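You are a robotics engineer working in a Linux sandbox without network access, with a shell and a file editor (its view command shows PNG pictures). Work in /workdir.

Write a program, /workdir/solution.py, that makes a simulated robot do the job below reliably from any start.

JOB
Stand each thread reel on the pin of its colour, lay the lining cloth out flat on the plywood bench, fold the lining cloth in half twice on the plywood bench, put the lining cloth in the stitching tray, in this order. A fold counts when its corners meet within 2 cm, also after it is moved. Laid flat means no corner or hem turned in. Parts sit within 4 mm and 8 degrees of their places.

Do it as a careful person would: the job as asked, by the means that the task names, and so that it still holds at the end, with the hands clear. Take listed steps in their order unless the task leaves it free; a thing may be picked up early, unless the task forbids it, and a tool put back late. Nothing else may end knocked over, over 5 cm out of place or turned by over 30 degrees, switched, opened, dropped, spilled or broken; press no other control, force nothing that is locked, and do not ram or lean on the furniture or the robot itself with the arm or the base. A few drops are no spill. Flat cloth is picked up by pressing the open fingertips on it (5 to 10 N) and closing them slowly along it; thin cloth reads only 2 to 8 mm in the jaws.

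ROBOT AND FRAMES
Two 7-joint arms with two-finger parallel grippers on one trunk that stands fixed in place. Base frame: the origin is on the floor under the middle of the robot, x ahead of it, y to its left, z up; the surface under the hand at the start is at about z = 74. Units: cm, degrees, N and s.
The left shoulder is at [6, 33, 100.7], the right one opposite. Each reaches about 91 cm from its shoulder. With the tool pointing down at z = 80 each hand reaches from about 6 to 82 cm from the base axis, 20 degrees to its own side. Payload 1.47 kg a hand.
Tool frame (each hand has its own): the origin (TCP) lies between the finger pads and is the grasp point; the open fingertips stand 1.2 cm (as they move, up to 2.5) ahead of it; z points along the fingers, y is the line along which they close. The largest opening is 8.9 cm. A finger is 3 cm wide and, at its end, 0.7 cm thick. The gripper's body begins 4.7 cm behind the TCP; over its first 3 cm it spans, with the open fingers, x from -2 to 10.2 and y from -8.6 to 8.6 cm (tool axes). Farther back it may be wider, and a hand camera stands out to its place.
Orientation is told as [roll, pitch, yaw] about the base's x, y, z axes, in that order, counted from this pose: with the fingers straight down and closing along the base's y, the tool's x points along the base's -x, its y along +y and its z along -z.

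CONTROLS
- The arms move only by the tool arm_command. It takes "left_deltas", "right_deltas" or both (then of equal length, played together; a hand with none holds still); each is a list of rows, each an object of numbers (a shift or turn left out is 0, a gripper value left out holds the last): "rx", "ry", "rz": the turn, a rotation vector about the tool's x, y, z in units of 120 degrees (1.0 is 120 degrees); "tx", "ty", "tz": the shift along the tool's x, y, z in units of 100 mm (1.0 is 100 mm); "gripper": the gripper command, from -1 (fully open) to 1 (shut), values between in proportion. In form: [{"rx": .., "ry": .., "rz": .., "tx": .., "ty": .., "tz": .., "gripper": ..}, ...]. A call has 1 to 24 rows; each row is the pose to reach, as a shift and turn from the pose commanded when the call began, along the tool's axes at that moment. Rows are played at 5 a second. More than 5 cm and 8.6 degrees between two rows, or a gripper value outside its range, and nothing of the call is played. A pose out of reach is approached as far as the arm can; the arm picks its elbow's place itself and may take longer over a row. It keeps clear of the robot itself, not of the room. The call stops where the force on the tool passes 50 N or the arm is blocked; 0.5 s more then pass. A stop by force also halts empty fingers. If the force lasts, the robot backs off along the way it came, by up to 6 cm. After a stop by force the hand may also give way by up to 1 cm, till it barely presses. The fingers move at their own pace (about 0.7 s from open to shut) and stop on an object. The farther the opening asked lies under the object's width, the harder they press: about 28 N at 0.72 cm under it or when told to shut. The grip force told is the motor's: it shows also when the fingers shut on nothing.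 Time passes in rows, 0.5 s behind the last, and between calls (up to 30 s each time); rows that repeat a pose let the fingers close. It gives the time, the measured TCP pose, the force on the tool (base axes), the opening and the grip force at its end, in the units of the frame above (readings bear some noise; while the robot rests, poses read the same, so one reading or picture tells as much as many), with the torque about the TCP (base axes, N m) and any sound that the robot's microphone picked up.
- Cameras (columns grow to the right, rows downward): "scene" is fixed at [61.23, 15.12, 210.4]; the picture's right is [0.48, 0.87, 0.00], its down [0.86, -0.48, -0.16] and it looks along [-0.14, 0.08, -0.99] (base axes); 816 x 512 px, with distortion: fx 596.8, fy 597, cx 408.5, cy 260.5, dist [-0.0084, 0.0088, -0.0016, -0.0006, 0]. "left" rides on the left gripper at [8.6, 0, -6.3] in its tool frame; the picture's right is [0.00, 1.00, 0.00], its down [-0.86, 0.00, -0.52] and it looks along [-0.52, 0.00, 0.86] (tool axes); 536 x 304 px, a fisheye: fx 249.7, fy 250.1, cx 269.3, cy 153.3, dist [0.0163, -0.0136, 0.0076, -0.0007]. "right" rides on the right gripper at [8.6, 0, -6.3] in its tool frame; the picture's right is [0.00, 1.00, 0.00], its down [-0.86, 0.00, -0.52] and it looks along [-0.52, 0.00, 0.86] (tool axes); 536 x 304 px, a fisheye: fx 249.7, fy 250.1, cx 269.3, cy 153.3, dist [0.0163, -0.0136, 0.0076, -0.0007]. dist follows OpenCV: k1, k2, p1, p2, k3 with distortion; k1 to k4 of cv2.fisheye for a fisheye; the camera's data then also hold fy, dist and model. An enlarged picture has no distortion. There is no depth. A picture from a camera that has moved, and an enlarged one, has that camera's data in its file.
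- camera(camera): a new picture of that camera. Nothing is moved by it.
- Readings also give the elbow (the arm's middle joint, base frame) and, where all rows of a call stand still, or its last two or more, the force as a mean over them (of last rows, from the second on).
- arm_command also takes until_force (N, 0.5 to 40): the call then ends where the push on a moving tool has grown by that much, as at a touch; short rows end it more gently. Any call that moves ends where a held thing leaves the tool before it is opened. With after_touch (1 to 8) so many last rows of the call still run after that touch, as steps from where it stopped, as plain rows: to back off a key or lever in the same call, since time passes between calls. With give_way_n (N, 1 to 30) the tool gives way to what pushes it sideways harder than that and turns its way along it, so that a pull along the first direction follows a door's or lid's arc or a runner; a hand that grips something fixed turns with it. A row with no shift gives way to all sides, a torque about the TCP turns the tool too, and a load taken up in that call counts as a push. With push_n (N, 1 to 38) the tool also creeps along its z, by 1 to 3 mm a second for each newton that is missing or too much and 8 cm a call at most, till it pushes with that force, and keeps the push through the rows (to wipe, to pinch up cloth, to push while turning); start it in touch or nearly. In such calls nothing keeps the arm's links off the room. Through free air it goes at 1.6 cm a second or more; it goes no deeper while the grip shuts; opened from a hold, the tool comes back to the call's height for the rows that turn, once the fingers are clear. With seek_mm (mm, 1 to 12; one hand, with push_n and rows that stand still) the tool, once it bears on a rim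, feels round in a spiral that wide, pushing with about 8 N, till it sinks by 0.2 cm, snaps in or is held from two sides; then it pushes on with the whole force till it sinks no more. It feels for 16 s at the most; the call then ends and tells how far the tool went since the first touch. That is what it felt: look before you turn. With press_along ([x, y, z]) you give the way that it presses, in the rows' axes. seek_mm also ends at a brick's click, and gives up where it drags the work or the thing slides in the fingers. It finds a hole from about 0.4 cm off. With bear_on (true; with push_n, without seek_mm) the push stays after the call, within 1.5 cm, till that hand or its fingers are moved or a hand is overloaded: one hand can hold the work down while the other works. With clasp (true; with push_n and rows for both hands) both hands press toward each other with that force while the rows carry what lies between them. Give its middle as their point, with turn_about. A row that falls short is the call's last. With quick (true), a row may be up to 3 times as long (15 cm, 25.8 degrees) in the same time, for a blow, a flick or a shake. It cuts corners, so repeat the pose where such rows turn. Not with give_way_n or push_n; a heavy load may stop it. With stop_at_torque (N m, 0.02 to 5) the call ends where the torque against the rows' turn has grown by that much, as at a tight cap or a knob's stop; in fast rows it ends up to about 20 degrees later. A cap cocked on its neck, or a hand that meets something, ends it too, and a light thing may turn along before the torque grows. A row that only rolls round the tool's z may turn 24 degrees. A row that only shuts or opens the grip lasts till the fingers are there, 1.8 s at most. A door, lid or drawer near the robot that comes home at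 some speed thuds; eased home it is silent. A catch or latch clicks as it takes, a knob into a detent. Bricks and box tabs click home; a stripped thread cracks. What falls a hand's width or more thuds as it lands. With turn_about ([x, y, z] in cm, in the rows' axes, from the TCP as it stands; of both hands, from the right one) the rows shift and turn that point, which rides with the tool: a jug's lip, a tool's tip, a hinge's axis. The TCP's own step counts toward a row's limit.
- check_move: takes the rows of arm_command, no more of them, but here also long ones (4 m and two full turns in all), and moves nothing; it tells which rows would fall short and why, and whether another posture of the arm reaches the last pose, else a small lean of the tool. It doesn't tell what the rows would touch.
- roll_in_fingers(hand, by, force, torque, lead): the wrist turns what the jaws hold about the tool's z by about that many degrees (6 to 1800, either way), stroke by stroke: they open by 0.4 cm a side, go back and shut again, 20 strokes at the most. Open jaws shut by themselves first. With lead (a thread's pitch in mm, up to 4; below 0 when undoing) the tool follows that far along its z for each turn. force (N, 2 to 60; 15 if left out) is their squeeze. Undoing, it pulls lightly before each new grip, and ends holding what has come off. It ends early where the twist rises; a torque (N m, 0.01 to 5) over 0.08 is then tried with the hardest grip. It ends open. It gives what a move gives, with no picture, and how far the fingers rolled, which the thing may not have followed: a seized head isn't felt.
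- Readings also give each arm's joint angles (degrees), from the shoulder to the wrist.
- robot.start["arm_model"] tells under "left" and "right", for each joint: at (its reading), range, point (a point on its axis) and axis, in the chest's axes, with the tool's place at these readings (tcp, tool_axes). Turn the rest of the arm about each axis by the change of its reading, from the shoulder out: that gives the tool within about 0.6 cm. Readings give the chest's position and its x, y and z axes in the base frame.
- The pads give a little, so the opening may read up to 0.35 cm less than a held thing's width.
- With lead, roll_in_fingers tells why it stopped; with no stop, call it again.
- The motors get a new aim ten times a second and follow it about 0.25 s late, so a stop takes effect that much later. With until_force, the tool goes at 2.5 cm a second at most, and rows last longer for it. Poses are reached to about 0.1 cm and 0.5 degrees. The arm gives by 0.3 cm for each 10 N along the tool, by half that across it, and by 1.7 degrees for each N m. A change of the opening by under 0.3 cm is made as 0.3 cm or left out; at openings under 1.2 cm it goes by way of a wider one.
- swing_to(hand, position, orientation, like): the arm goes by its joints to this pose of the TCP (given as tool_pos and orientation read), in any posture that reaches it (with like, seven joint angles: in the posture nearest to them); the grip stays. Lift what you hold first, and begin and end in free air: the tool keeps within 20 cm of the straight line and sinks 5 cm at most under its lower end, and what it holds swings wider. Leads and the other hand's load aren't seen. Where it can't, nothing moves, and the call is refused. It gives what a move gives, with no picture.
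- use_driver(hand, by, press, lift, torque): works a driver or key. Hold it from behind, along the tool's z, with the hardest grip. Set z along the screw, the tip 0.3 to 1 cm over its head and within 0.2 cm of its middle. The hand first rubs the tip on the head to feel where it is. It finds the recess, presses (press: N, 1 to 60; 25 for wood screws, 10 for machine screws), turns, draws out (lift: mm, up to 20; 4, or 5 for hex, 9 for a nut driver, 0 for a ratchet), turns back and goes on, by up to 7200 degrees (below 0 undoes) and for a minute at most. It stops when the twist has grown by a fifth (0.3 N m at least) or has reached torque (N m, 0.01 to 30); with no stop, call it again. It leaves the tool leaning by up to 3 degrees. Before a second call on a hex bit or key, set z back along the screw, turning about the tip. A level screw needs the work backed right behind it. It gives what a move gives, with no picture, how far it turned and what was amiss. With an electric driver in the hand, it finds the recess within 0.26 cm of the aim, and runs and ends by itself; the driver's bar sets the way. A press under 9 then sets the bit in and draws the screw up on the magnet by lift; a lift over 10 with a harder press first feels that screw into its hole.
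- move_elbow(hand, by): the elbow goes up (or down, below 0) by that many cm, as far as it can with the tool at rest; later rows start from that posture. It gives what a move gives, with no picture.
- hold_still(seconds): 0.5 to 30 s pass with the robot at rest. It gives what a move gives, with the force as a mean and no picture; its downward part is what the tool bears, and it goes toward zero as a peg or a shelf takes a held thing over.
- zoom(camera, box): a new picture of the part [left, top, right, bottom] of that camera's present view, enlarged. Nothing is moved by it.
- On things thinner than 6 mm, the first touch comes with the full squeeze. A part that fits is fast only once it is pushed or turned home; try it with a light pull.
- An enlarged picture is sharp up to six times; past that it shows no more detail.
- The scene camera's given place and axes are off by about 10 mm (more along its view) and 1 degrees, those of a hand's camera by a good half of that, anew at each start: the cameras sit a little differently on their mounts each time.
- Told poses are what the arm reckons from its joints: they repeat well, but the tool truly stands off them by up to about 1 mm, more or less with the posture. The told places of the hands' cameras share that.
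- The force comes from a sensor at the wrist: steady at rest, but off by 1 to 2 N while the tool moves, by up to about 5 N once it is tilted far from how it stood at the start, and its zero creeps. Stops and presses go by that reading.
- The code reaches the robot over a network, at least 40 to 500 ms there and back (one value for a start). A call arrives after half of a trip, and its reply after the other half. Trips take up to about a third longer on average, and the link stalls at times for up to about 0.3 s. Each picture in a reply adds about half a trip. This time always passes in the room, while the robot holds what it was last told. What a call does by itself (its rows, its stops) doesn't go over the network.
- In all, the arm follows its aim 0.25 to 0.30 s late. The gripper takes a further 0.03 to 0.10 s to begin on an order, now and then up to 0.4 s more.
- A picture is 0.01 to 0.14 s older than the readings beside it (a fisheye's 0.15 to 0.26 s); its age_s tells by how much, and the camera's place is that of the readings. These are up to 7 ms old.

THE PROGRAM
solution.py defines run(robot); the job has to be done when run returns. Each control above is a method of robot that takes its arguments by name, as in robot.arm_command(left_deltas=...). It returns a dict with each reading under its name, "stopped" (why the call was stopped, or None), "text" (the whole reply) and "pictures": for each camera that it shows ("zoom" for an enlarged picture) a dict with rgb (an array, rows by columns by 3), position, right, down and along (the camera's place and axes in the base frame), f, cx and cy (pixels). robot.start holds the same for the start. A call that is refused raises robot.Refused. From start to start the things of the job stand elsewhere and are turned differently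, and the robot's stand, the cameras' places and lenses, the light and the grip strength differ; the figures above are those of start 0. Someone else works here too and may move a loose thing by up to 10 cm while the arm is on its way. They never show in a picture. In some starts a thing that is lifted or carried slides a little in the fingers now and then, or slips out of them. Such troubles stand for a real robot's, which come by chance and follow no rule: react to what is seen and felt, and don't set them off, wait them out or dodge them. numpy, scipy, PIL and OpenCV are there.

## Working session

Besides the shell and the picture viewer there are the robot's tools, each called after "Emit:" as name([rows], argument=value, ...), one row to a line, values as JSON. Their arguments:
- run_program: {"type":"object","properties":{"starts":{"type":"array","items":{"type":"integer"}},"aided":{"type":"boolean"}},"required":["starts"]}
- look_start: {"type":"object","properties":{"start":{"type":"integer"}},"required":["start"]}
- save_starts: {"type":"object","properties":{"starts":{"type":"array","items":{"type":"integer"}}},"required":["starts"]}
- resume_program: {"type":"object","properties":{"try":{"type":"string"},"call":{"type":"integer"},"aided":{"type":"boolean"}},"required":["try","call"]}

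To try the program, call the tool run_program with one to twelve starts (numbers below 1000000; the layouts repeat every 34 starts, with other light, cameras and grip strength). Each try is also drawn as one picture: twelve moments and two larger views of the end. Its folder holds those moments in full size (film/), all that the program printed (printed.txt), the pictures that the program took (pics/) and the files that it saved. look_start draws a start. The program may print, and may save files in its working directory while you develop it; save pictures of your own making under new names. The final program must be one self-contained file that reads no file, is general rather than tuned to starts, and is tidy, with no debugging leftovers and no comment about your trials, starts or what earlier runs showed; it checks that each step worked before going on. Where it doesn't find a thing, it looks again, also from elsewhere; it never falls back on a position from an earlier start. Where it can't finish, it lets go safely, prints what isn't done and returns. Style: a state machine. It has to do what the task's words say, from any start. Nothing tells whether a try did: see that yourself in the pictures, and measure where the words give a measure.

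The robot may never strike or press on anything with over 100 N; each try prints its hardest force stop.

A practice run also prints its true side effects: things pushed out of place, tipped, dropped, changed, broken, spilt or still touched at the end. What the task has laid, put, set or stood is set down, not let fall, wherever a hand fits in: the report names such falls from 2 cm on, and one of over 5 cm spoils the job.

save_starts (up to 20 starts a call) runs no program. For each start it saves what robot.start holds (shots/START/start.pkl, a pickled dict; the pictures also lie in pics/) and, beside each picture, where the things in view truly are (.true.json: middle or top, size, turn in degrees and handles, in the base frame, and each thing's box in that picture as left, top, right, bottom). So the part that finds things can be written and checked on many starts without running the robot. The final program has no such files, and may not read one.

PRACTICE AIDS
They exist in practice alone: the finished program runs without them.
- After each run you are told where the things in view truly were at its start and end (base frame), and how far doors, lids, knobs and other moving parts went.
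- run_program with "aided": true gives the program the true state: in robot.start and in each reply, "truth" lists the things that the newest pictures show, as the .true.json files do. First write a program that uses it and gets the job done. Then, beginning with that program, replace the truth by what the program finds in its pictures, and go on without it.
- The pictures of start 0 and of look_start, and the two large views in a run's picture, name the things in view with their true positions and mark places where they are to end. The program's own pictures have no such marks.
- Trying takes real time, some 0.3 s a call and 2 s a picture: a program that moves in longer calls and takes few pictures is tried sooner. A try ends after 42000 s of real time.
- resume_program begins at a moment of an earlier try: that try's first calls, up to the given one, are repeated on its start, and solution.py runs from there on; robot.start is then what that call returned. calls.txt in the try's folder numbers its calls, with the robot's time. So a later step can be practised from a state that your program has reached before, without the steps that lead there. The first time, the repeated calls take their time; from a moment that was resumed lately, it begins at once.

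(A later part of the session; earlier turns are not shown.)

```bash
pkill -f dry12.py; cd /workdir; wc -l src/*.py; cd dev; python seq.py 112 2>&1 | cut -c1-900 | head -60
```

```text
    72 src/a_head.py
   224 src/b_arm.py
   293 src/c_body.py
   143 src/d_view.py
   241 src/e_find.py
   131 src/e_outline.py
   258 src/f_world.py
   384 src/g_reels.py
   864 src/h_cloth.py
    59 src/z_main.py
  2669 total
206 [#43 377] L [#62 924] L [#81 1510 m2.1] L [#101 1531 m2.2] B [#114 1612 m0.6] pat [#153 1615 m0.5] F1 w0.19 w0.19 [#169 820 m0.9 S0.4] F2 w0.24 [#183 780 m1.4 S1.4] L [#202 933 m3.6 S8.7] L [#220 1604 m1.1] pat [#258 1622 m1.1] L [#276 1538 m2.5] B [#290 1629 m1.1] pat [#328 1628 m1.1] L [#347 1532 m2.9] B [#361 1628 m1.1] pat [#398 1627 m1.1] L [#418 1577 m1.5] pat [#455 1606 m1.5] L [#479 1551 m2.0] B [#493 1638 m1.1] pat [#529 1638 m0.9] F1 w0.19 w0.19 [#545 803 m0.9 S1.3] L [#563 950 m4.5 S10.5] Li !stopped in row 3 (right hand): t rec [#580 911 m3.4 S15.9] L [#598 1487 m3.2] L [#617 1470 m3.7] B [#628 1613 m1.3] pat [#646 1616 m1.4] Li
207 [#91 465] L [#111 1500 m2.4] L [#131 1504 m3.0] B [#143 1593 m1.1] pat [#163 1594 m1.1] F1 w0.2 w0.2 [#179 807 m0.8 S0.4] F2 w0.36 [#193 401 m0.9 S1.7] sk [#201 433 m2.5 S4.1] sk [#208 414 m1.4 S2.0] pe [#220 414 m1.4 S2.0] P [#229 410 m1.5 S1.8] P T w0.28 [#242 409 m0.9 S1.9] P [#252 400 m1.2 S1.8] P [#261 392 m1.8 S2.0] P T w0.24 [#273 390 m1.7 S1.6] P T w0.16 [#284 390 m1.6 S1.6] P T w0.16 [#296 392 m1.7 S1.8] P T w0.16 [#308 391 m1.6 S1.6] P T w0.2 [#326 533] Li !stopped in row 4 (right hand): t rec [#341 519] L [#359 893] L [#382 1426 m3.0] L [#405 1584 m0.9] pat [#446 1594 m0.6] F1 w0.2 w0.2 [#463 809 m0.7 S1.1] F2 w0.4 [#477 405 m0.7 S1.1] pe [#489 406 m0.6 S0.7] P [#498 407 m0.4 S0.3] P T w0.32 [#518 405 m0.6 S0.8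] pt DONE
210 [#108 460] L [#129 754] L [#148 1593 m0.4] pat [#185 1594 m0.4] F1 w0.19 w0.19 [#202 809 m0.4 S0.2] F2 w0.29 [#215 377 m1.9 S15.6] sk [#222 424 m0.9 S16.8] sk [#231 385] sk [#238 429 m3.7 S24.3] pe [#250 430 m3.6 S23.6] L [#272 456] L [#290 612] L [#309 833] L [#328 1332] L [#347 1516 m3.0] B [#360 1615 m0.6] pat [#395 1616 m0.4] F1 w0.19 w0.48 [#411 810 m1.5 S1.1] F2 w0.53 [#424 410 m1.7 S1.1] pe [#438 412 m1.7 S1.0] P [#450 414 m1.6 S1.6] P T w0.31 [#470 374 m4.1 S3.4] L [#491 467 m3.4 S8.8] L [#510 549] L [#529 1064] L [#549 1500 m1.9] B [#563 1599 m0.7] pat
211 [#58 433] L [#77 1400 m4.8] L [#98 1589 m1.1] pat [#134 1604 m0.8] F1 w0.2 w0.2 [#151 815 m1.2 S2.9] L [#169 1055] L [#188 1604 m0.9] pat [#225 1623 m0.6] F1 w0.2 w0.2 [#241 809 m0.8 S0.7] F2 w0.48 [#255 422 m1.1 S2.2] pe [#267 424 m1.1 S2.1] P [#276 422 m1.0 S1.9] P T w0.33 [#288 417 m0.6 S1.8] P [#298 410 m0.7 S1.3] P [#307 411 m0.8 S1.2] P T w0.36 [#327 412 m1.3 S1.3] pt DONE
216 [#46 428] L [#65 684] L [#84 1433] L [#104 1482 m3.9] B [#116 1575 m1.2] pat [#153 1574 m1.1] F1 w0.2 w0.2 [#169 800 m1.0 S0.9] F2 w0.48 [#184 368 m3.2 S5.9] sk [#191 385 m4.0 S8.0] sk [#198 428 m3.3 S9.7] sk [#205 454] L [#224 729] L [#243 628] L [#262 750] L [#280 1356] L [#301 1581 m0.8] B [#313 1586 m0.9] pat [#339 1587 m0.9] F1 w0.2 w0.2 [#355 804 m0.6 S0.7] F2 w0.2 [#369 784 m1.1 S1.1] L [#387 775 m4.0 S7.2] L [#405 779 m3.5 S8.7] L [#423 727] L [#438 870] L [#458 1065] L [#478 1469 m3.7] L [#496 1520 m3.5] B [#510 1604 m1.0] pat
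218 [#44 427] L [#64 1177] L [#82 1466] B [#96 1619 m0.7] pat [#129 1619 m0.6] F1 w0.2 w0.2 [#147 822 m0.9 S0.9] F2 w0.68 [#161 419 m0.6 S1.5] pe [#173 422 m0.8 S1.3] P [#184 416 m0.8 S1.2] P T w0.32 [#204 408 m0.4 S1.0] pt DONE
219 [#56 422] L [#75 1529 m3.1] L [#95 1582 m0.8] pat [#133 1588 m0.6] F1 w0.18 w0.18 [#150 809 m1.0 S1.3] L [#167 802] L [#186 1598 m0.5] pat [#223 1602 m0.6] F1 w0.18 w0.18 [#239 810 m0.8 S0.9] F2 w0.18 [#253 778 m1.3 S0.8] L [#270 815 m4.9 S8.4] L [#289 885] L [#308 1529 m2.6] L [#327 1511 m3.8] B [#338 1601 m0.6] pat [#374 1606 m0.5] F1 w0.18 w0.18 [#391 808 m0.6 S0.9] F2 w0.41 [#405 407 m0.6 S14.2] sk [#412 404 m1.7 S2.5] sk [#419 421 m4.6 S7.1] sk [#426 395 m0.6 S2.8] pe [#438 395 m0.6 S2.8] P L [#456 720] L [#475 1533 m1.7] pat [#513 1566 m2.6] L [#530 1521 m4.0] B [#543 1608 m0.5] pat
220 [#56 401] L [#74 1517 m2.4] L [#94 1602 m0.6] pat [#131 1606 m0.5] F1 w0.18 w0.18 [#148 818 m0.8 S1.0] F2 w0.44 [#161 416 m0.5 S1.0] pe [#173 418 m0.6 S1.0] P [#183 413 m0.8 S1.3] P T w0.44 [#204 410 m0.6 S3.0] sk [#212 387 m3.9 S2.0] pt [#216 387 m3.9 S2.0] P L [#236 495] L [#257 477] L [#275 1362] L [#293 1436 m4.9] B [#304 1566 m1.4] pat [#328 1567 m1.3] L [#346 1518 m4.6] B [#360 1626 m0.6] pat [#396 1626 m0.6] F1 w0.18 w0.22 [#413 817 m0.6 S0.7] F2 w0.44 [#426 412 m0.4 S1.1] pe [#438 415 m0.6 S0.9] P [#448 408 m0.4 S1.0] P T w0.44 [#467 411 m0.4 S0.8] pt DONE
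226 [#111 338] L [#129 1413 m3.8] L [#149 1491 m4.1] B [#161 1607 m0.7] pat [#198 1606 m0.6] F1 w0.2 w0.2 [#214 815 m1.2 S1.4] F2 w0.32 [#227 398 m1.3 S2.7] pe [#241 414 m0.7 S2.8] P [#250 395 m2.5 S2.5] P T w0.32 [#269 408 m0.6 S2.3] pt DONE
232 [#87 465] L [#107 1344] L [#127 1534 m2.5] B [#141 1593 m1.2] pat [#175 1598 m1.0] F1 w0.14 w0.22 [#190 756 m2.6 S4.7] L [#208 998] L [#228 992] L [#247 1460 m3.9] B [#261 1618 m0.5] pat [#293 1617 m0.4] F1 w0.22 w0.22 [#309 815 m0.6 S0.3] F2 w0.4 [#322 408 m0.2 S2.1] pe [#334 409 m0.3 S1.8] P [#344 404 m0.3 S2.1] P [#353 403 m0.3 S2.0] P T w0.32 [#372 403 m0.4 S2.0] pt DONE
233 [#32 509] L [#50 1411] L [#70 1502 m2.4] B [#82 1594 m2.0] L [#102 1545 m2.1] B [#116 1621 m0.8] pat [#154 1622 m0.8] F1 w0.2 w0.2 [#171 819 m0.6 S0.5] F2 w0.53 [#185 414 m0.7 S1.2] pe [#197 415 m0.8 S1.1] P [#207 419 m0.8 S1.6] P [#216 419 m0.8 S1.6] P T w0.36 [#235 411 m0.3 S1.5] pt DONE
235 [#140 459] L [#158 1385] L [#178 1584 m2.1] L [#197 1527 m2.7] B [#210 1616 m1.1] pat [#248 1616 m0.7] F1 w0.25 w0.2 [#265 820 m1.3 S1.6] L [#283 929 m3.1 S7.4] L [#301 1607 m0.9] pat [#339 1611 m0.9] F1 w0.2 w0.2 [#356 805 m1.5 S2.6] L [#375 860] L [#393 1592 m0.9] pat [#431 1605 m0.7] F1 w0.2 w0.2 [#447 817 m1.0 S0.8] F2 w0.64 [#461 411 m0.6 S1.1] pe [#473 411 m0.6 S1.0] P [#482 407 m0.5 S1.5] P T w0.31 [#501 406 m0.5 S1.0] pt DONE
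```

```bash
cd /workdir; cat src/h_cloth.py | head -700
```

```text
# ---------------------------------------------------------------- states: the cloth

PINCH_OPENING, CORNER_INSET, FINGER_THICKNESS = 5.5, 2.0, 0.7
CORNER_SWEEP, END_SWEEP = 4.0, 4.8  # how much cloth a finger sweeps up from a hem
SCOOP_DEPTH, SCOOP_INSET, SCOOP_BRINK = 2.2, 2.4, 0.8
OVERHANGS = (0.8, 1.25, 1.75), (0.65, 1.0, 1.35)  # the least, best and most for the scoop, over a wide and a narrow gap
SKIM = 0.65  # a height just over that of four layers
ARM_GIVE = 0.04  # cm for each newton
TOUCH = 15.0  # N, ends a move that meets something unforeseen
FOUR_LAYERS = (0.295, 0.8)  # the opening of fingers that hold four layers by their faces
CLOTH_AREA = CLOTH_SIDES[0] * CLOTH_SIDES[1]
CORNER_PATS = ((3.6, 3.6), (1.3, 4.2), (4.2, 1.3), (2.4, 2.4), (1.3, 1.3))  # from its two hems
END_PATS = list(itertools.product((0.0, 0.29, 0.58, 0.87), (4.0, 2.7, 1.4)))  # shares of half the end, and cm inward
# Ways to carry the folded cloth: flip, tilt and outward lean. Its layers shift least if it is well tilted and not flipped.
TILTED, UPRIGHT = ((0, 45, 0), (0, 30, 0), (0, 30, 20)), ((0, 15, 0), (0, 15, 20), (0, 15, 40))
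FLIPPED = (180, 30, 0), (180, 30, 20), (180, 15, 20), (180, 15, 40)
CARRIES = (30.0, TILTED), (30.0, UPRIGHT), (23.0, TILTED + UPRIGHT), (30.0, FLIPPED), (23.0, FLIPPED)  # ranked, each with the scoop's cant
GRIP_PATS = list(itertools.product((4.4, 1.8), (5.2, 3.9, 2.6, 1.3)))


@dataclass(frozen=True)
class Pinch:
    """Both fingers pressed on the cloth, to meet at a spot. They move evenly, or one is the anchor
    on the spot, higher by a step, while the other sweeps toward it."""
    spot: np.ndarray
    sweep: np.ndarray
    opening: float
    force: float = 10.0
    anchored: bool = False
    step: float = 0.0
    most_tilt: float = 42.0

    def pose(self, turn, opening, z):
        cant = math.degrees(math.asin(self.step / (max(opening, 2.0) + 2 * FINGER_THICKNESS)))
        return turn.leaning(cant * self.sweep).touching(at(self.spot - self.anchored * opening / 2 * self.sweep, z), opening)

    def levelled(self, moment):
        """The same with the step that puts most of the force on the sweeping finger, given the moment of that force."""
        return replace(self, step=self.step + np.clip(0.003 * (moment @ self.sweep + 26.0), -0.03, 0.2)) if self.step else self

    def closing(self, turn, z):
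        """The poses and openings by which the fingers shut at a height and ease off."""
        openings = (self.opening, *np.linspace(self.opening, 0.5, round(3.0 + 1.4 * self.opening)))
        steps = [(opening, z) for opening in openings] + [(0.0, BENCH_Z + 0.2)] * 4
        return [(self.pose(turn, *step), step[0]) for step in steps]


@dataclass(frozen=True)
class Scoop(Pinch):
    """The pinch for a side that overhangs the bench. The anchor holds it down at the bench's edge
    till the other finger has come up from below; then both rise, and take all its layers by their
    faces. inward: square to the side. aside: from its middle. span: the size behind it."""
    cant: float = 0.0
    overhang: float = 0.0
    widest: float = 0.0
    inward: np.ndarray = None
    aside: np.ndarray = None
    span: float = 0.0

    @property
    def hang(self):
        """How far down the cloth reaches when it hangs from here."""
        return np.hypot(self.span - SCOOP_DEPTH + 1.0, 2 * length(self.aside) + SCOOP_INSET)

    def hanging(self, arm, turn, point, swing, flip, tilt, stops):
        """Poses along the diagonal of the cloth as it would lie, held at a point, swung round and perhaps flipped.
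        At each stop (run, height, share) the tool is tilted and turned, so that it hangs by this diagonal."""
        aside, inward = Frame(np.zeros(2), swing).place([self.aside, self.inward * way(flip)[0]])
        diagonal = unit((self.span / 2 - 2.5) * inward - aside)
        turns = [turn.leaning(share * tilt * unit(aside)).turned(share * tilt * np.sign(across(inward) @ diagonal), turn.pos) for *_, share in stops]
        return [arm.reaching(at(point + run * diagonal, BENCH_Z + z), turn.heading, turn.lean) for (run, z, _), turn in zip(stops, turns)]

    def pose(self, turn, opening, z):
        pose = turn.leaning(self.cant * self.sweep)
        x, y, ahead = pose.axes.T
        anchor = at(self.spot, BENCH_Z + CLOTH_THICKNESS + 1.5 * abs(x[2])) + (z - BENCH_Z) * ahead / ahead[2]
        return pose.to(anchor - opening / 2 * y * np.sign(y[:2] @ self.sweep) - tip_ahead(opening) * ahead)

    def risen(self, turn, opening, share=1.0):
        return self.pose(turn, opening, BENCH_Z).shifted(share * at(0.7 * self.sweep, 1.0))

    def closing(self, turn, z):
        touch = (SCOOP_BRINK + 0.4) / way(self.cant)[0]
        return ([(self.pose(turn, opening, z), opening) for opening in (self.opening, *np.linspace(self.opening, touch, 4))]
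                + [(self.risen(turn, *step), step[0]) for step in np.linspace((touch, 0.0), (1.0, 1.0), 6)[1:]]
                + [(self.risen(turn, opening), opening) for opening in (0.5, 0.0, 0.0, 0.0, 0.0)])


@dataclass(frozen=True)
class Packet:
    """The twice folded cloth: its corners, and the way from its loose ends to its second fold."""
    corners: np.ndarray
    toward_fold: np.ndarray

    def moved_to(self, corners):
        """The same as seen elsewhere: where it droops over the bench's edge, it is as long as before."""
        (was, was_far), (near, far) = (np.roll(figure, -np.argmin(side_middles(figure)[:, 0]), 0)[[[0, 1], [3, 2]]] for figure in (self.corners, corners))
        near = far + unit(near - far) * np.maximum(length(near - far), length(was - was_far) - 0.2)[:, None]
        return replace(self, corners=np.vstack([near, far[::-1]]))

    @property
    def near_side(self):
        """The middle of the side that faces the robot, the way inward from it, and the sizes along and across it."""
        middles = side_middles(self.corners)
        k = int(np.argmin(middles[:, 0]))
        return *side_of(self.corners, k), length(middles[k - 1] - middles[k - 3]), length(middles[k - 2] - middles[k])


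def side_of(corners, k):
    """The middle of a side of a figure, and the way inward from it."""
    return side_middles(corners)[k], across(unit(corners[(k + 1) % 4] - corners[k]))


def side_middles(corners):
    return (corners + np.roll(corners, -1, 0)) / 2


def rectangle(low, high):
    return np.array([low, (high[0], low[1]), high, (low[0], high[1])], float)


def filling(low, high):
    """Points all over a rectangle."""
    return np.stack(np.meshgrid(*np.linspace(low, high, 15).T), -1).reshape(-1, 2)


def spread_out(width, longer=0.0):
    """Points all over the flat cloth, from the middle of a side of some width."""
    return filling((0.0, -width / 2), (CLOTH_SIDES[int(width < np.mean(CLOTH_SIDES))] + longer, width / 2))


def trail(hang, first, last):
    """Runs and heights by which a hanging cloth is begun to be laid down: it is dragged when its
    hem first touches, so that this trails, and again at last."""
    touch = hang + first + last
    return [(touch + 1.5, hang + 1.5), (touch - 1.5, hang - 1.5), (touch - 1.5 - first, hang - 3.5)]


def drape(hang, edge):
    """The same for a cloth that is let down beyond the bench's edge and drawn up over it."""
    return [(edge + 2.5, hang + 2.0), (edge + 2.5, hang - 5.5), (edge - 0.45 * hang, 0.58 * hang)]


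def distinct(frames, costs, count):
    """The numbers of the cheapest frames that differ from each other."""
    best = []
    for k in np.argsort(costs)[:600]:
        if len(best) < count and all(length(frames[k].centre - frames[b].centre) + abs(frames[k].yaw - frames[b].yaw) / 4 > 3.2 for b in best):
            best.append(k)
    return best


def legs(routes, first, last=None):
    """The key poses of routes, as legs for all their hands."""
    return [{route.hand: route.keys[k] for route in routes} for k in range(len(routes[0].keys))[first:last]]


def endings(turn, goal, ahead, ways):
    """Yields the costs and poses of ways to set a held hem down at a goal. At best the tool leans,
    and its rear finger then strokes the hem down, which might else fall backward."""
    for lean, stroke in ways:
        last = turn.leaning(-lean * ahead)
        opened = last.touching(goal + at(0.02 * lean * ahead, 0.0), 3.0)
        away = opened.shifted(at(stroke * ahead, 0.2))
        yield 120.0 - 2 * lean - 10 * stroke, [last.touching(goal + at(-2.3 * ahead, 2.8)), last.touching(goal), opened, away, away.raised(5.0)]


def sliding(shift):
    """The way on from a pinch for open fingers that slide along the bench."""
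    def onward(hand, pinch, turn):
        end = pinch.pose(turn, pinch.opening, BENCH_Z).shifted(shift)
        yield 0.0, [end, end.at_height(TRAVEL_Z)]

    return onward


def patting(pats):
    """The same for fingers that touch down at several spots."""
    def onward(hand, _, turn):
        poses = [pat.pose(turn, 0.0, BENCH_Z) for pat in pats]
        yield 0.0, [*poses, poses[-1].at_height(TRAVEL_Z)]

    return onward


def first_of(plans):
    return next(filter(None, plans), [])


def cheapest(plans):
    return min(filter(None, plans), key=total_price, default=[])


class ClothStates:
    """The states that lay the cloth out, fold it and put it in the tray."""

    def begin_cloth(self):
        self.place.heap = []
        self.fallback = self.recover_cloth
        return self.look_at_cloth

    def look_at_cloth(self):
        """Tells from the cloth's outline how far the job has come, and so what is next."""
        self.cloth = self.place.cloth_outline()
        if self.overhangs():
            return self.draw_back
        stored = self.folds == 2 and self.place.in_tray(self.cloth.rim)
        if self.folds == 2 and (stored or not self.packet) and self.cloth.turned_back() and self.tries["strokes"] < 3:
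            return self.stroke_corner
        if self.touch_up and self.misfit(self.folds) < 2.0 + self.folds:
            state, self.touch_up = self.touch_up, None
            return state
        folds = min(range(self.folds + 1), key=self.misfit)
        if not self.is_neat(folds, stored):
            return self.lift_cloth
        self.folds, self.cloth_steps, self.lifted_area = folds, folds + 1 + stored, 0.0
        return (self.fold_once, self.fold_again, self.push_to_edge, None)[folds + stored]

    def is_neat(self, folds, stored):
        """Whether the cloth lies as it should, folded so often. A wavy hem passes where more lifts
        don't help, a blunt corner never. On its way to the tray the cloth may droop."""
        cloth, misfit = self.cloth, self.misfit(folds)
        if folds == 0:
            stuck = min(self.tries["stuck"], 4)
            return cloth.bluntness < 1.05 and misfit < 1.2 + 0.12 * stuck and self.place.bare(cloth.rim).min() > -1.0 - stuck
        if folds == 1:
            return misfit < 1.9 and not cloth.turned_back(cloth.corners[np.argsort(cloth.corners @ self.trailed)[2:]])
        return misfit < 4.0 if self.packet and not stored else misfit < 2.0 and not cloth.turned_back()

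    def overhangs(self):
        """Whether the cloth lies spread, with a hem at the bench's front edge."""
        at_edge = (self.cloth.rim[:, 0] < self.place.corner[0] + 1.5).sum() * self.cloth.STEP
        self.tries["draws"] = self.tries["draws"] + 1 if at_edge > 8.0 and self.cloth.area > 0.7 * CLOTH_AREA else 0
        return 0 < self.tries["draws"] < 3

    def misfit(self, folds):
        """How far the outline is from that of a cloth that lies flat or is neatly folded so often."""
        shapes = [np.tile(np.divide(CLOTH_SIDES, parts), 2) for parts in itertools.product((1, 2), (1, 2)) if np.prod(parts) == 2 ** folds]
        off = min(np.abs(np.roll(self.cloth.sides, k) - shape).max() for shape in shapes for k in (0, 1))
        return max(off, self.cloth.unevenness)

    # Taking hold of it and letting go.

    def cloth_routes(self, options, opening=PINCH_OPENING, **how):
        if not all(options.values()):
            return []
        if len(options) == 1:
            how["other"] = self.place.parking(OTHER[next(iter(options))]).postures
        return self.body.routes_together(options, opening, self.place.blocks(), **how)

    def pinch_options(self, hand, pinches, outboard, onward):
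        """The ways to take one of some pinches and go on, best with the camera outboard; onward
        yields costs and further poses for the hand, a pinch and a turn of the tool."""
        grips = []
        tilts = [tilt for tilt in (0, 7, -7, 16, -16, 28, -28, 42, -42) if abs(tilt) <= pinches[0].most_tilt]
        for (rank, pinch), side, tilt in itertools.product(enumerate(pinches), (90, -90), tilts):
            heading = bearing(pinch.sweep) + side
            turn = self.body.arm[hand].unwound(Pose.tilted(at(pinch.spot, BENCH_Z), heading, tilt))
            grip = pinch.pose(turn, pinch.opening, BENCH_Z)
            grips.append((abs(tilt) + 40 * rank + 10 * (way(heading) @ outboard < 0), [grip.at_height(TRAVEL_Z), grip], (pinch, turn)))
        clear = [route.keys for route in self.body.routes(hand, grips, pinches[0].opening, self.place.blocks()) if route.room > 0]
        grips = sorted((grip for grip in grips if any(grip[1] is keys for keys in clear)), key=lambda grip: grip[0])
        return [(cost + more, keys + poses, note) for cost, keys, note in grips[:9] for more, poses in onward(hand, *note)]

    def either_hand(self, pinch, onward, opening=None):
        """The best route for one hand to take a pinch and go on, perhaps with another opening."""
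        return cheapest(self.cloth_routes({hand: self.pinch_options(hand, [pinch], way(0.0), onward)}, opening or pinch.opening) for hand in HANDS)

    def press(self, grips, openings, ground=BENCH_Z):
        """Puts the fingers down on the cloth. grips: for each hand a pinch and the turn of the
        tool. Returns the poses last aimed at, and the height to which each hand has to go for its force."""
        body = self.body

        def poses(heights):
            return {hand: pinch.pose(turn, openings[hand], heights[hand]) for hand, (pinch, turn) in grips.items()}

        if any(body.pose(hand).tips[2] > ground + 3.0 for hand in grips):
            body.move({**poses(dict.fromkeys(grips, ground + 1.8)), "open": openings}, until_force=TOUCH)
        free, heights = {hand: body.force(hand)[2] for hand in grips}, dict.fromkeys(grips, ground - 0.1)
        body.move(poses(heights), speed=4.0)
        for again in (True, False):
            aims, pushes = poses(heights), {hand: body.force(hand)[2] - free[hand] for hand in grips}
            heights = {hand: heights[hand] - ARM_GIVE * max(pinch.force - pushes[hand], -10.0) for hand, (pinch, _) in grips.items()}
            if not again or all(pushes[hand] > pinch.force / 2 for hand, (pinch, _) in grips.items()):
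                return aims, heights
            body.check(body.play({hand: [(pose, None)] for hand, pose in poses(heights).items()}, aims))
< truncated lines 289-472 >
...e.place([span - 3.0 if away else 3.0, SIDE[hand] * width / 2])
            options[hand] = []
            runs = trail(hang, *drags) if drags else drape(hang, (self.place.corner[0] - goal[0]) / back[0])
            runs += [(4.0, 4.0), (0.0, 2.5)]
            for lean, aside in itertools.product((0, 14, -14, 28, -28, 42, -42, 56), (0, 20, -20)):
                turn = Pose(here.pos, here.heading + frame.yaw, tuple(lean * way(arm.outward(goal)) + aside * frame.axes[1]))
                options[hand].append((abs(lean) + abs(aside), [here, here, *self.trailing(hand, goal, back, turn, runs, 0.0, 6.0)]))
        return options

    def lay_cloth(self):
        """Lowers the hanging cloth while drawing it along, so that the side that was up stays up. One
        of two hems hangs free over the bench's front edge, where it falls open. If no way is known,
        the arms follow the plainest as well as they can."""
        body = self.body
        self.note_holds()
        if not self.holding:
            return self.recover_cloth
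        for hand in set(HANDS) - set(self.holding):
            self.place.park(hand)
        held = length(body.pose("left").tips - body.pose("right").tips) - 0.8 if len(self.holding) == 2 else 0.0
        hem = np.clip(held + 2 * CORNER_INSET, *CLOTH_SIDES)
        backward = sum(way(bearing(pinch.sweep) + body.pose(hand).heading - turn.heading)[0] for hand, (pinch, turn) in self.holding.items()) < 0
        frames = self.places_to_lay(hem)
        widths = sorted({min(held, side + 1.0 - 2 * CORNER_INSET) for side in CLOTH_SIDES}, reverse=True)
        ways = [(frame, widths[0], backward, None if backward else (6.0, 3.0)) for ahead in ((4.0, 6.0) if backward else (-2.0, -1.0, 0.0))
                if held > 29.0 and (backward or self.lifted_area > 0.6 * CLOTH_AREA) for frame in self.places_to_lay(hem, [ahead], (-4, 0, 4))[:2]]
        ways += [(frame, width, away, drags) for width in widths for away in (backward, not backward) for frame in frames[:6]
                 for drags in ((6.0, 3.0), (4.0, 0.0))]
        routes = first_of(self.cloth_routes(self.lay_options(*how), onward=True) for how in ways)
        if not routes:
            plainest = self.lay_options(frames[0], widths[-1], False, (4.0, 0.0))
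            routes = [Route(hand, options[0][1], None, 0.0, 0.0) for hand, options in plainest.items()]
        self.trailed = self.trail_down(legs(routes, 2, -3), 16.0)
        self.holding, self.touch_up = {}, self.pat_corners
        body.move({"open": {route.hand: 6.0 for route in routes}, "wait": 0.6})
        body.move(*legs(routes, -3))
        return self.look_at_cloth

    def draw_back(self):
        """Presses on the far corners and slides the cloth back onto the bench: a hem that has hung free trails out flat."""
        corners, sides, edge = self.cloth.corners, self.cloth.sides, self.place.corner[0]
        k = int(np.argmax(side_middles(corners)[:, 0]))
        along = unit(corners[k - 3] - corners[k])
        outward = -across(along)
        span = CLOTH_SIDES[int(sides[k] < np.mean(CLOTH_SIDES))]
        hanging = edge - (corners[[k, k - 3]] - span * outward)[:, 0].min()
        rim = self.cloth.rim[self.cloth.rim[:, 0] > edge + 5.0]
        slides = [(abs(veer) / 30 - room / 3, (hanging + room) * way(bearing(outward) / 2 + veer)) for room in (4, 3, 2) for veer in range(-20, 21, 10)]
        _, slide = min(slides, key=lambda option: option[0] + 2 * max(0.5 - self.place.bare(rim + option[1], 1.2).min(), 0.0))

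        def both_hands(inset):
            spots = corners[[k - 3, k]] + (inset + 1.5) * np.array([-along, along]) - inset * outward
            return self.cloth_routes({hand: self.pinch_options(hand, [Pinch(spot, sweep, 0.0, 7.0) for sweep in (along, outward)], outward, sliding(slide))
                                      for hand, spot in zip(HANDS, spots)}, 0.0)

        routes = first_of(map(both_hands, (3.0, 5.5, 8.0))) or cheapest(
            self.either_hand(Pinch(side_middles(corners)[k] - inset * outward, along, 8.0), sliding(slide)) for inset in (3.0, 8.0))
        if not routes:
            return self.lift_cloth
        self.slide(routes)
        return self.look_at_cloth

    def pat(self, spots, sweep, ground=BENCH_Z):
        """A pinch leaves creases that make a hem stand up; light pats with shut fingers take them out."""
        pats = [Pinch(spot, sweep, 0.0, 7.0, most_tilt=28.0) for spot in spots]
        for route in self.either_hand(pats[0], patting(pats)):
            hand, turn = route.hand, route.note[1]
            self.approach([route])
            aims, heights = self.press({hand: route.note}, {hand: 0.0}, ground)
            high, low, near = ground + 0.1 * 2 ** self.folds + np.array([1.9, 0.5, 0.0])
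            track = [(pat.pose(turn, 0.0, z), None) for pat in pats for z in (high, low, near, heights[hand], heights[hand], low, high)]
            self.body.check(self.body.play({hand: track[4:]}, aims))
            self.body.move(*legs([route], -1))

    def pat_corners(self):
        corners = self.cloth.corners
        for k in np.argsort(corners[:, 1]):
            ways = unit(corners[[k - 1, k - 3]] - corners[k])
            self.pat(corners[k] + np.dot(CORNER_PATS, ways), unit(ways.sum(0)))
        return self.look_at_cloth

    def pat_ends(self):
        """The same for the loose ends of the folded cloth, from their middle to the corners."""
        corners = self.cloth.corners
        k = int(np.argmin(side_middles(corners) @ self.toward_fold))
        end, inward = side_of(corners, k)
        half = max(corners[[k, k - 3]] - end, key=lambda half: half @ self.trailed)
        self.pat(end + np.dot(END_PATS, [half, inward]), inward)
        return self.look_at_cloth

    def pat_in_tray(self):
        """The same for the corners by which it was carried."""
        corners = self.cloth.corners
        k = int(np.argmin(length(corners - self.routes[1].keys[-5].tips[:2])))
        ways = sorted(unit(corners[[k - 1, k - 3]] - corners[k]), key=lambda along: along @ self.trailed)
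        self.pat(corners[k] + np.dot(GRIP_PATS, ways), ways[1], TRAY_FLOOR_Z)
        return self.look_at_cloth

    def stroke_corner(self):
        """Shut fingers skim over a corner that has fallen back, square to its fold, and roll it out."""
        self.tries["strokes"] += 1
        edges = self.cloth.inner_edges()
        corner = max(self.cloth.corners, key=lambda corner: np.maximum(12.0 - length(edges - corner), 0.0).sum())
        fold = edges[np.argsort(length(edges - corner))[:200]].mean(0)
        outward, ground = unit(corner - fold), self.place.ground(fold)
        run = min(2 * length(corner - fold) + 2.0, 14.0)
        fingers = [Pinch(corner - run * outward, way(bearing(outward) + skew), 0.0, most_tilt=28.0) for skew in (0, 40, -40, 90)]
        for route in first_of(self.either_hand(pinch, sliding((run + 1.0) * outward)) for pinch in fingers):
            self.approach([route])
            self.body.move(*({route.hand: key.raised(ground - BENCH_Z + SKIM)} for key in route.keys[1:3]), speed=6.0)
            self.body.move(*legs([route], -1))
        return self.look_at_cloth

    # Folding it.

    def middle_line(self, heading):
        """The ends of the cloth's middle line that runs some way, and half the size that it has when folded there."""
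        middles, sides = side_middles(self.cloth.corners), self.cloth.sides
        k = int(np.argmin(middles @ heading))
        return middles[[k, k - 2]], np.array([length(middles[k] - middles[k - 2]) / 2, (sides[k] + sides[k - 2]) / 8])

    def places_for_fold(self, half, landing, yaws):
        """The best frames for the folded cloth, with their costs. A frame's x runs along the fold and its y toward the
        hems, behind which there has to be room for their landing. The way to the front edge has to be
        free, and there has to be room for fingers at the ends."""
        place = self.place
        frames = [Frame(place.corner + [ahead, aside], yaw) for ahead in np.arange(11.3, 36.0, 1.0)
                  for aside in np.arange(45.0, 100.0) for yaw in yaws]
        shape = filling(-half - [0.0, 3.0], half + [0.0, landing])
        points = np.array([frame.place(shape) for frame in frames])
        lane = [np.minimum(points[:, ::4], place.corner + [ahead, BENCH_WIDTH]) for ahead in (4.0, 10.0, 16.0)]
        free = place.bare(np.hstack([points, *lane])).min(1)
        frames = list(itertools.compress(frames, free > -2.0))
        ends = [place.bare(frame.place(rectangle((-half[0], -3.5), (half[0], 1.5))), 1.2).min() for frame in frames]
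        costs = (8 * np.maximum(2.2 - free[free > -2.0], 0) + 8 * np.maximum(np.subtract(3.2, ends), 0)
                 + [2 * frame.centre[0] + abs(frame.centre[1]) / 2 + abs(wrap(2 * frame.yaw - 180.0)) / 4 for frame in frames])
        return [(costs[k], frames[k]) for k in distinct(frames, costs, 12)]

    def hang_routes(self, pinches, frame, half, draped):
        """Routes for both hands to take two pinches, hang the cloth up by them and lay it down in a frame."""
        middle, back, plans = np.mean([pinch.spot for pinch in pinches], 0), frame.axes[1], []
        bite = pinches[0].opening / 2
        hang, goal = 2 * half[1] - bite + 0.5, frame.centre - (half[1] - bite) * back
        for pair in (pinches, pinches[::-1]):
            lie = bearing(pair[0].spot - pair[1].spot)
            swing = wrap(frame.yaw % 180 - lie) if draped else wrap(2 * (frame.yaw - lie)) / 2
            if abs(swing) > 130.0:
                continue
            options = {}
            for hand, pinch in zip(HANDS, pair):
                end = Frame(goal, swing).place(pinch.spot - middle)
                runs = drape(hang, (self.place.corner[0] - end[0]) / back[0]) if draped else trail(hang, 4.0, 5.0)
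                runs += [(8.0, 3.4), (0.0, 0.5)]
                midway = Frame((middle + goal + 12.0 * back) / 2, swing / 2).place(pinch.spot - middle)

                def onward(hand, pinch, turn, end=end, runs=runs, midway=midway, swing=swing):
                    up = [self.body.arm[hand].reaching(at(point, BENCH_Z + hang + 2.0), tool.heading, tool.lean)
                          for point, tool in ((pinch.spot, turn), (midway, turn.turned(swing / 2, turn.pos)))[:1 + (abs(swing) > 45.0)]]
                    for lean in (20.0, 10.0):
                        yield 20.0 - lean, up + self.trailing(hand, end, back, turn.turned(swing, turn.pos), runs, lean, 3.5)

                options[hand] = self.pinch_options(hand, [pinch], pinch.spot - middle, onward)
            plans.append(self.cloth_routes(options))
        return cheapest(plans)

    def fold_once(self):
        """Hung up by the ends of a middle line, the cloth falls into halves. This fold is laid across the
        bench, and the hems are drawn up over its front edge if possible. Short of room, the cloth is turned."""
        ways = []
        for heading, more in ((90.0, 0.0), (0.0, 14.0)):
            ends, half = self.middle_line(way(heading))
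            line = unit(ends[1] - ends[0])
            pinches = [Pinch(end + side * CORNER_INSET * line + 0.25 * across(line), across(line), 5.0) for end, side in zip(ends, (1, -1))]
            ways += [(cost + more + 200.0 * (not draped), pinches, frame, half, draped)
                     for draped, landing, yaws in ((True, -0.5, range(74, 107, 8)), (False, 9.0, (-90, 90)))
                     for cost, frame in self.places_for_fold(half, landing, yaws)]
        routes = first_of(self.hang_routes(*how) for _, *how in sorted(ways, key=lambda way: way[0]))
        self.tries["pinches"] += 1
        if not routes or self.tries["pinches"] > 3:
            return self.lift_cloth
        if not self.take(routes) or max(map(self.body.opening, HANDS)) > 0.8:
            self.spread({route.hand: route.note for route in routes})
            return self.look_at_cloth
        self.folds, self.tries["pinches"], self.ridge = 1, 0, min(map(self.body.opening, HANDS))
        self.trailed = self.trail_down(legs(routes, 2, -3), 10.0)
        self.release(3.5, *legs(routes, -4))
        return self.look_at_cloth

    def over_routes(self, corners, k):
        """Routes for a hand to sweep up both layers at the middle of a strip's end and lay them on its other end,
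        hem on hem, and rather a little too far: the push to the edge evens that out."""
        (end, inward), (other_end, back) = side_of(corners, k), side_of(corners, k - 2)
        surplus = length(other_end - corners[k - 2]) - length(end - corners[k])
        spot, goal = end + END_SWEEP * inward, other_end + (END_SWEEP - 0.8) * back - surplus * self.trailed
        ahead = unit(goal - spot)

        def onward(hand, pinch, turn):
            up = [turn.touching(at(pinch.spot + run * ahead, BENCH_Z + z)) for run, z in ((0.5, 2.5), (8.0, 10.0))]
            turn = turn.turned(wrap(bearing(-back) - bearing(inward)), turn.pos)
            for cost, last in endings(turn, at(goal, BENCH_Z + 0.7), ahead, ((30, 6), (15, 6), (30, 3), (15, 3), (0, 3), (0, 0))):
                yield cost, [*up, turn.touching(at(goal - 12.0 * ahead, BENCH_Z + 10.0)), *last, last[-1].at_height(TRAVEL_Z)]

        return first_of(self.either_hand(Pinch(spot, inward, END_SWEEP + gap, 20.0, True, 0.17, 16.0), onward, 3.0) for gap in (1.5, 0.7))

    def outlook(self, routes):
        """The price of routes for the second fold, together with that of the way on to the tray."""
        corners, sweep = self.cloth.corners, routes[0].note[0].sweep
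        behind = np.maximum((corners.mean(0) - corners) @ sweep, 0.0)
        way_on = self.way_to_tray(Packet(corners + behind[:, None] * sweep, -sweep), CARRIES[:3])
        return total_price(routes) + (3 * way_on[0] if way_on else 400.0)

    def fold_again(self):
        """One end of the strip is laid on the other. If only the top layer comes up, a corner of the other
        may be tucked under unseen, so the cloth is laid out anew. A thin ridge has to go farther."""
        corners, sides = self.cloth.corners, self.cloth.sides
        short = int(np.argmin(sides[:2] + sides[2:]))
        routes = min(filter(None, (self.over_routes(corners, k) for k in (short, short + 2))), key=self.outlook, default=[])
        if not routes:
            return self.lift_cloth
        route, = routes
        pinch, turn = route.note
        if not self.take(routes) or self.body.opening(route.hand) < min(self.ridge + 0.06, 0.33):
            self.spread({route.hand: (replace(pinch, spot=pinch.spot - 1.2 * pinch.sweep), turn)})
            self.touch_up = self.lift_cloth
            return self.look_at_cloth
        self.folds, self.touch_up, self.toward_fold = 2, self.pat_ends, -pinch.sweep
        farther = np.interp(self.body.opening(route.hand), (0.3, 0.39), (1.2, 0.0)) * pinch.sweep
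        routes = [replace(route, keys=[key.shifted(farther) for key in route.keys])]
        up, *over, down = legs(routes, 2, -4)
```

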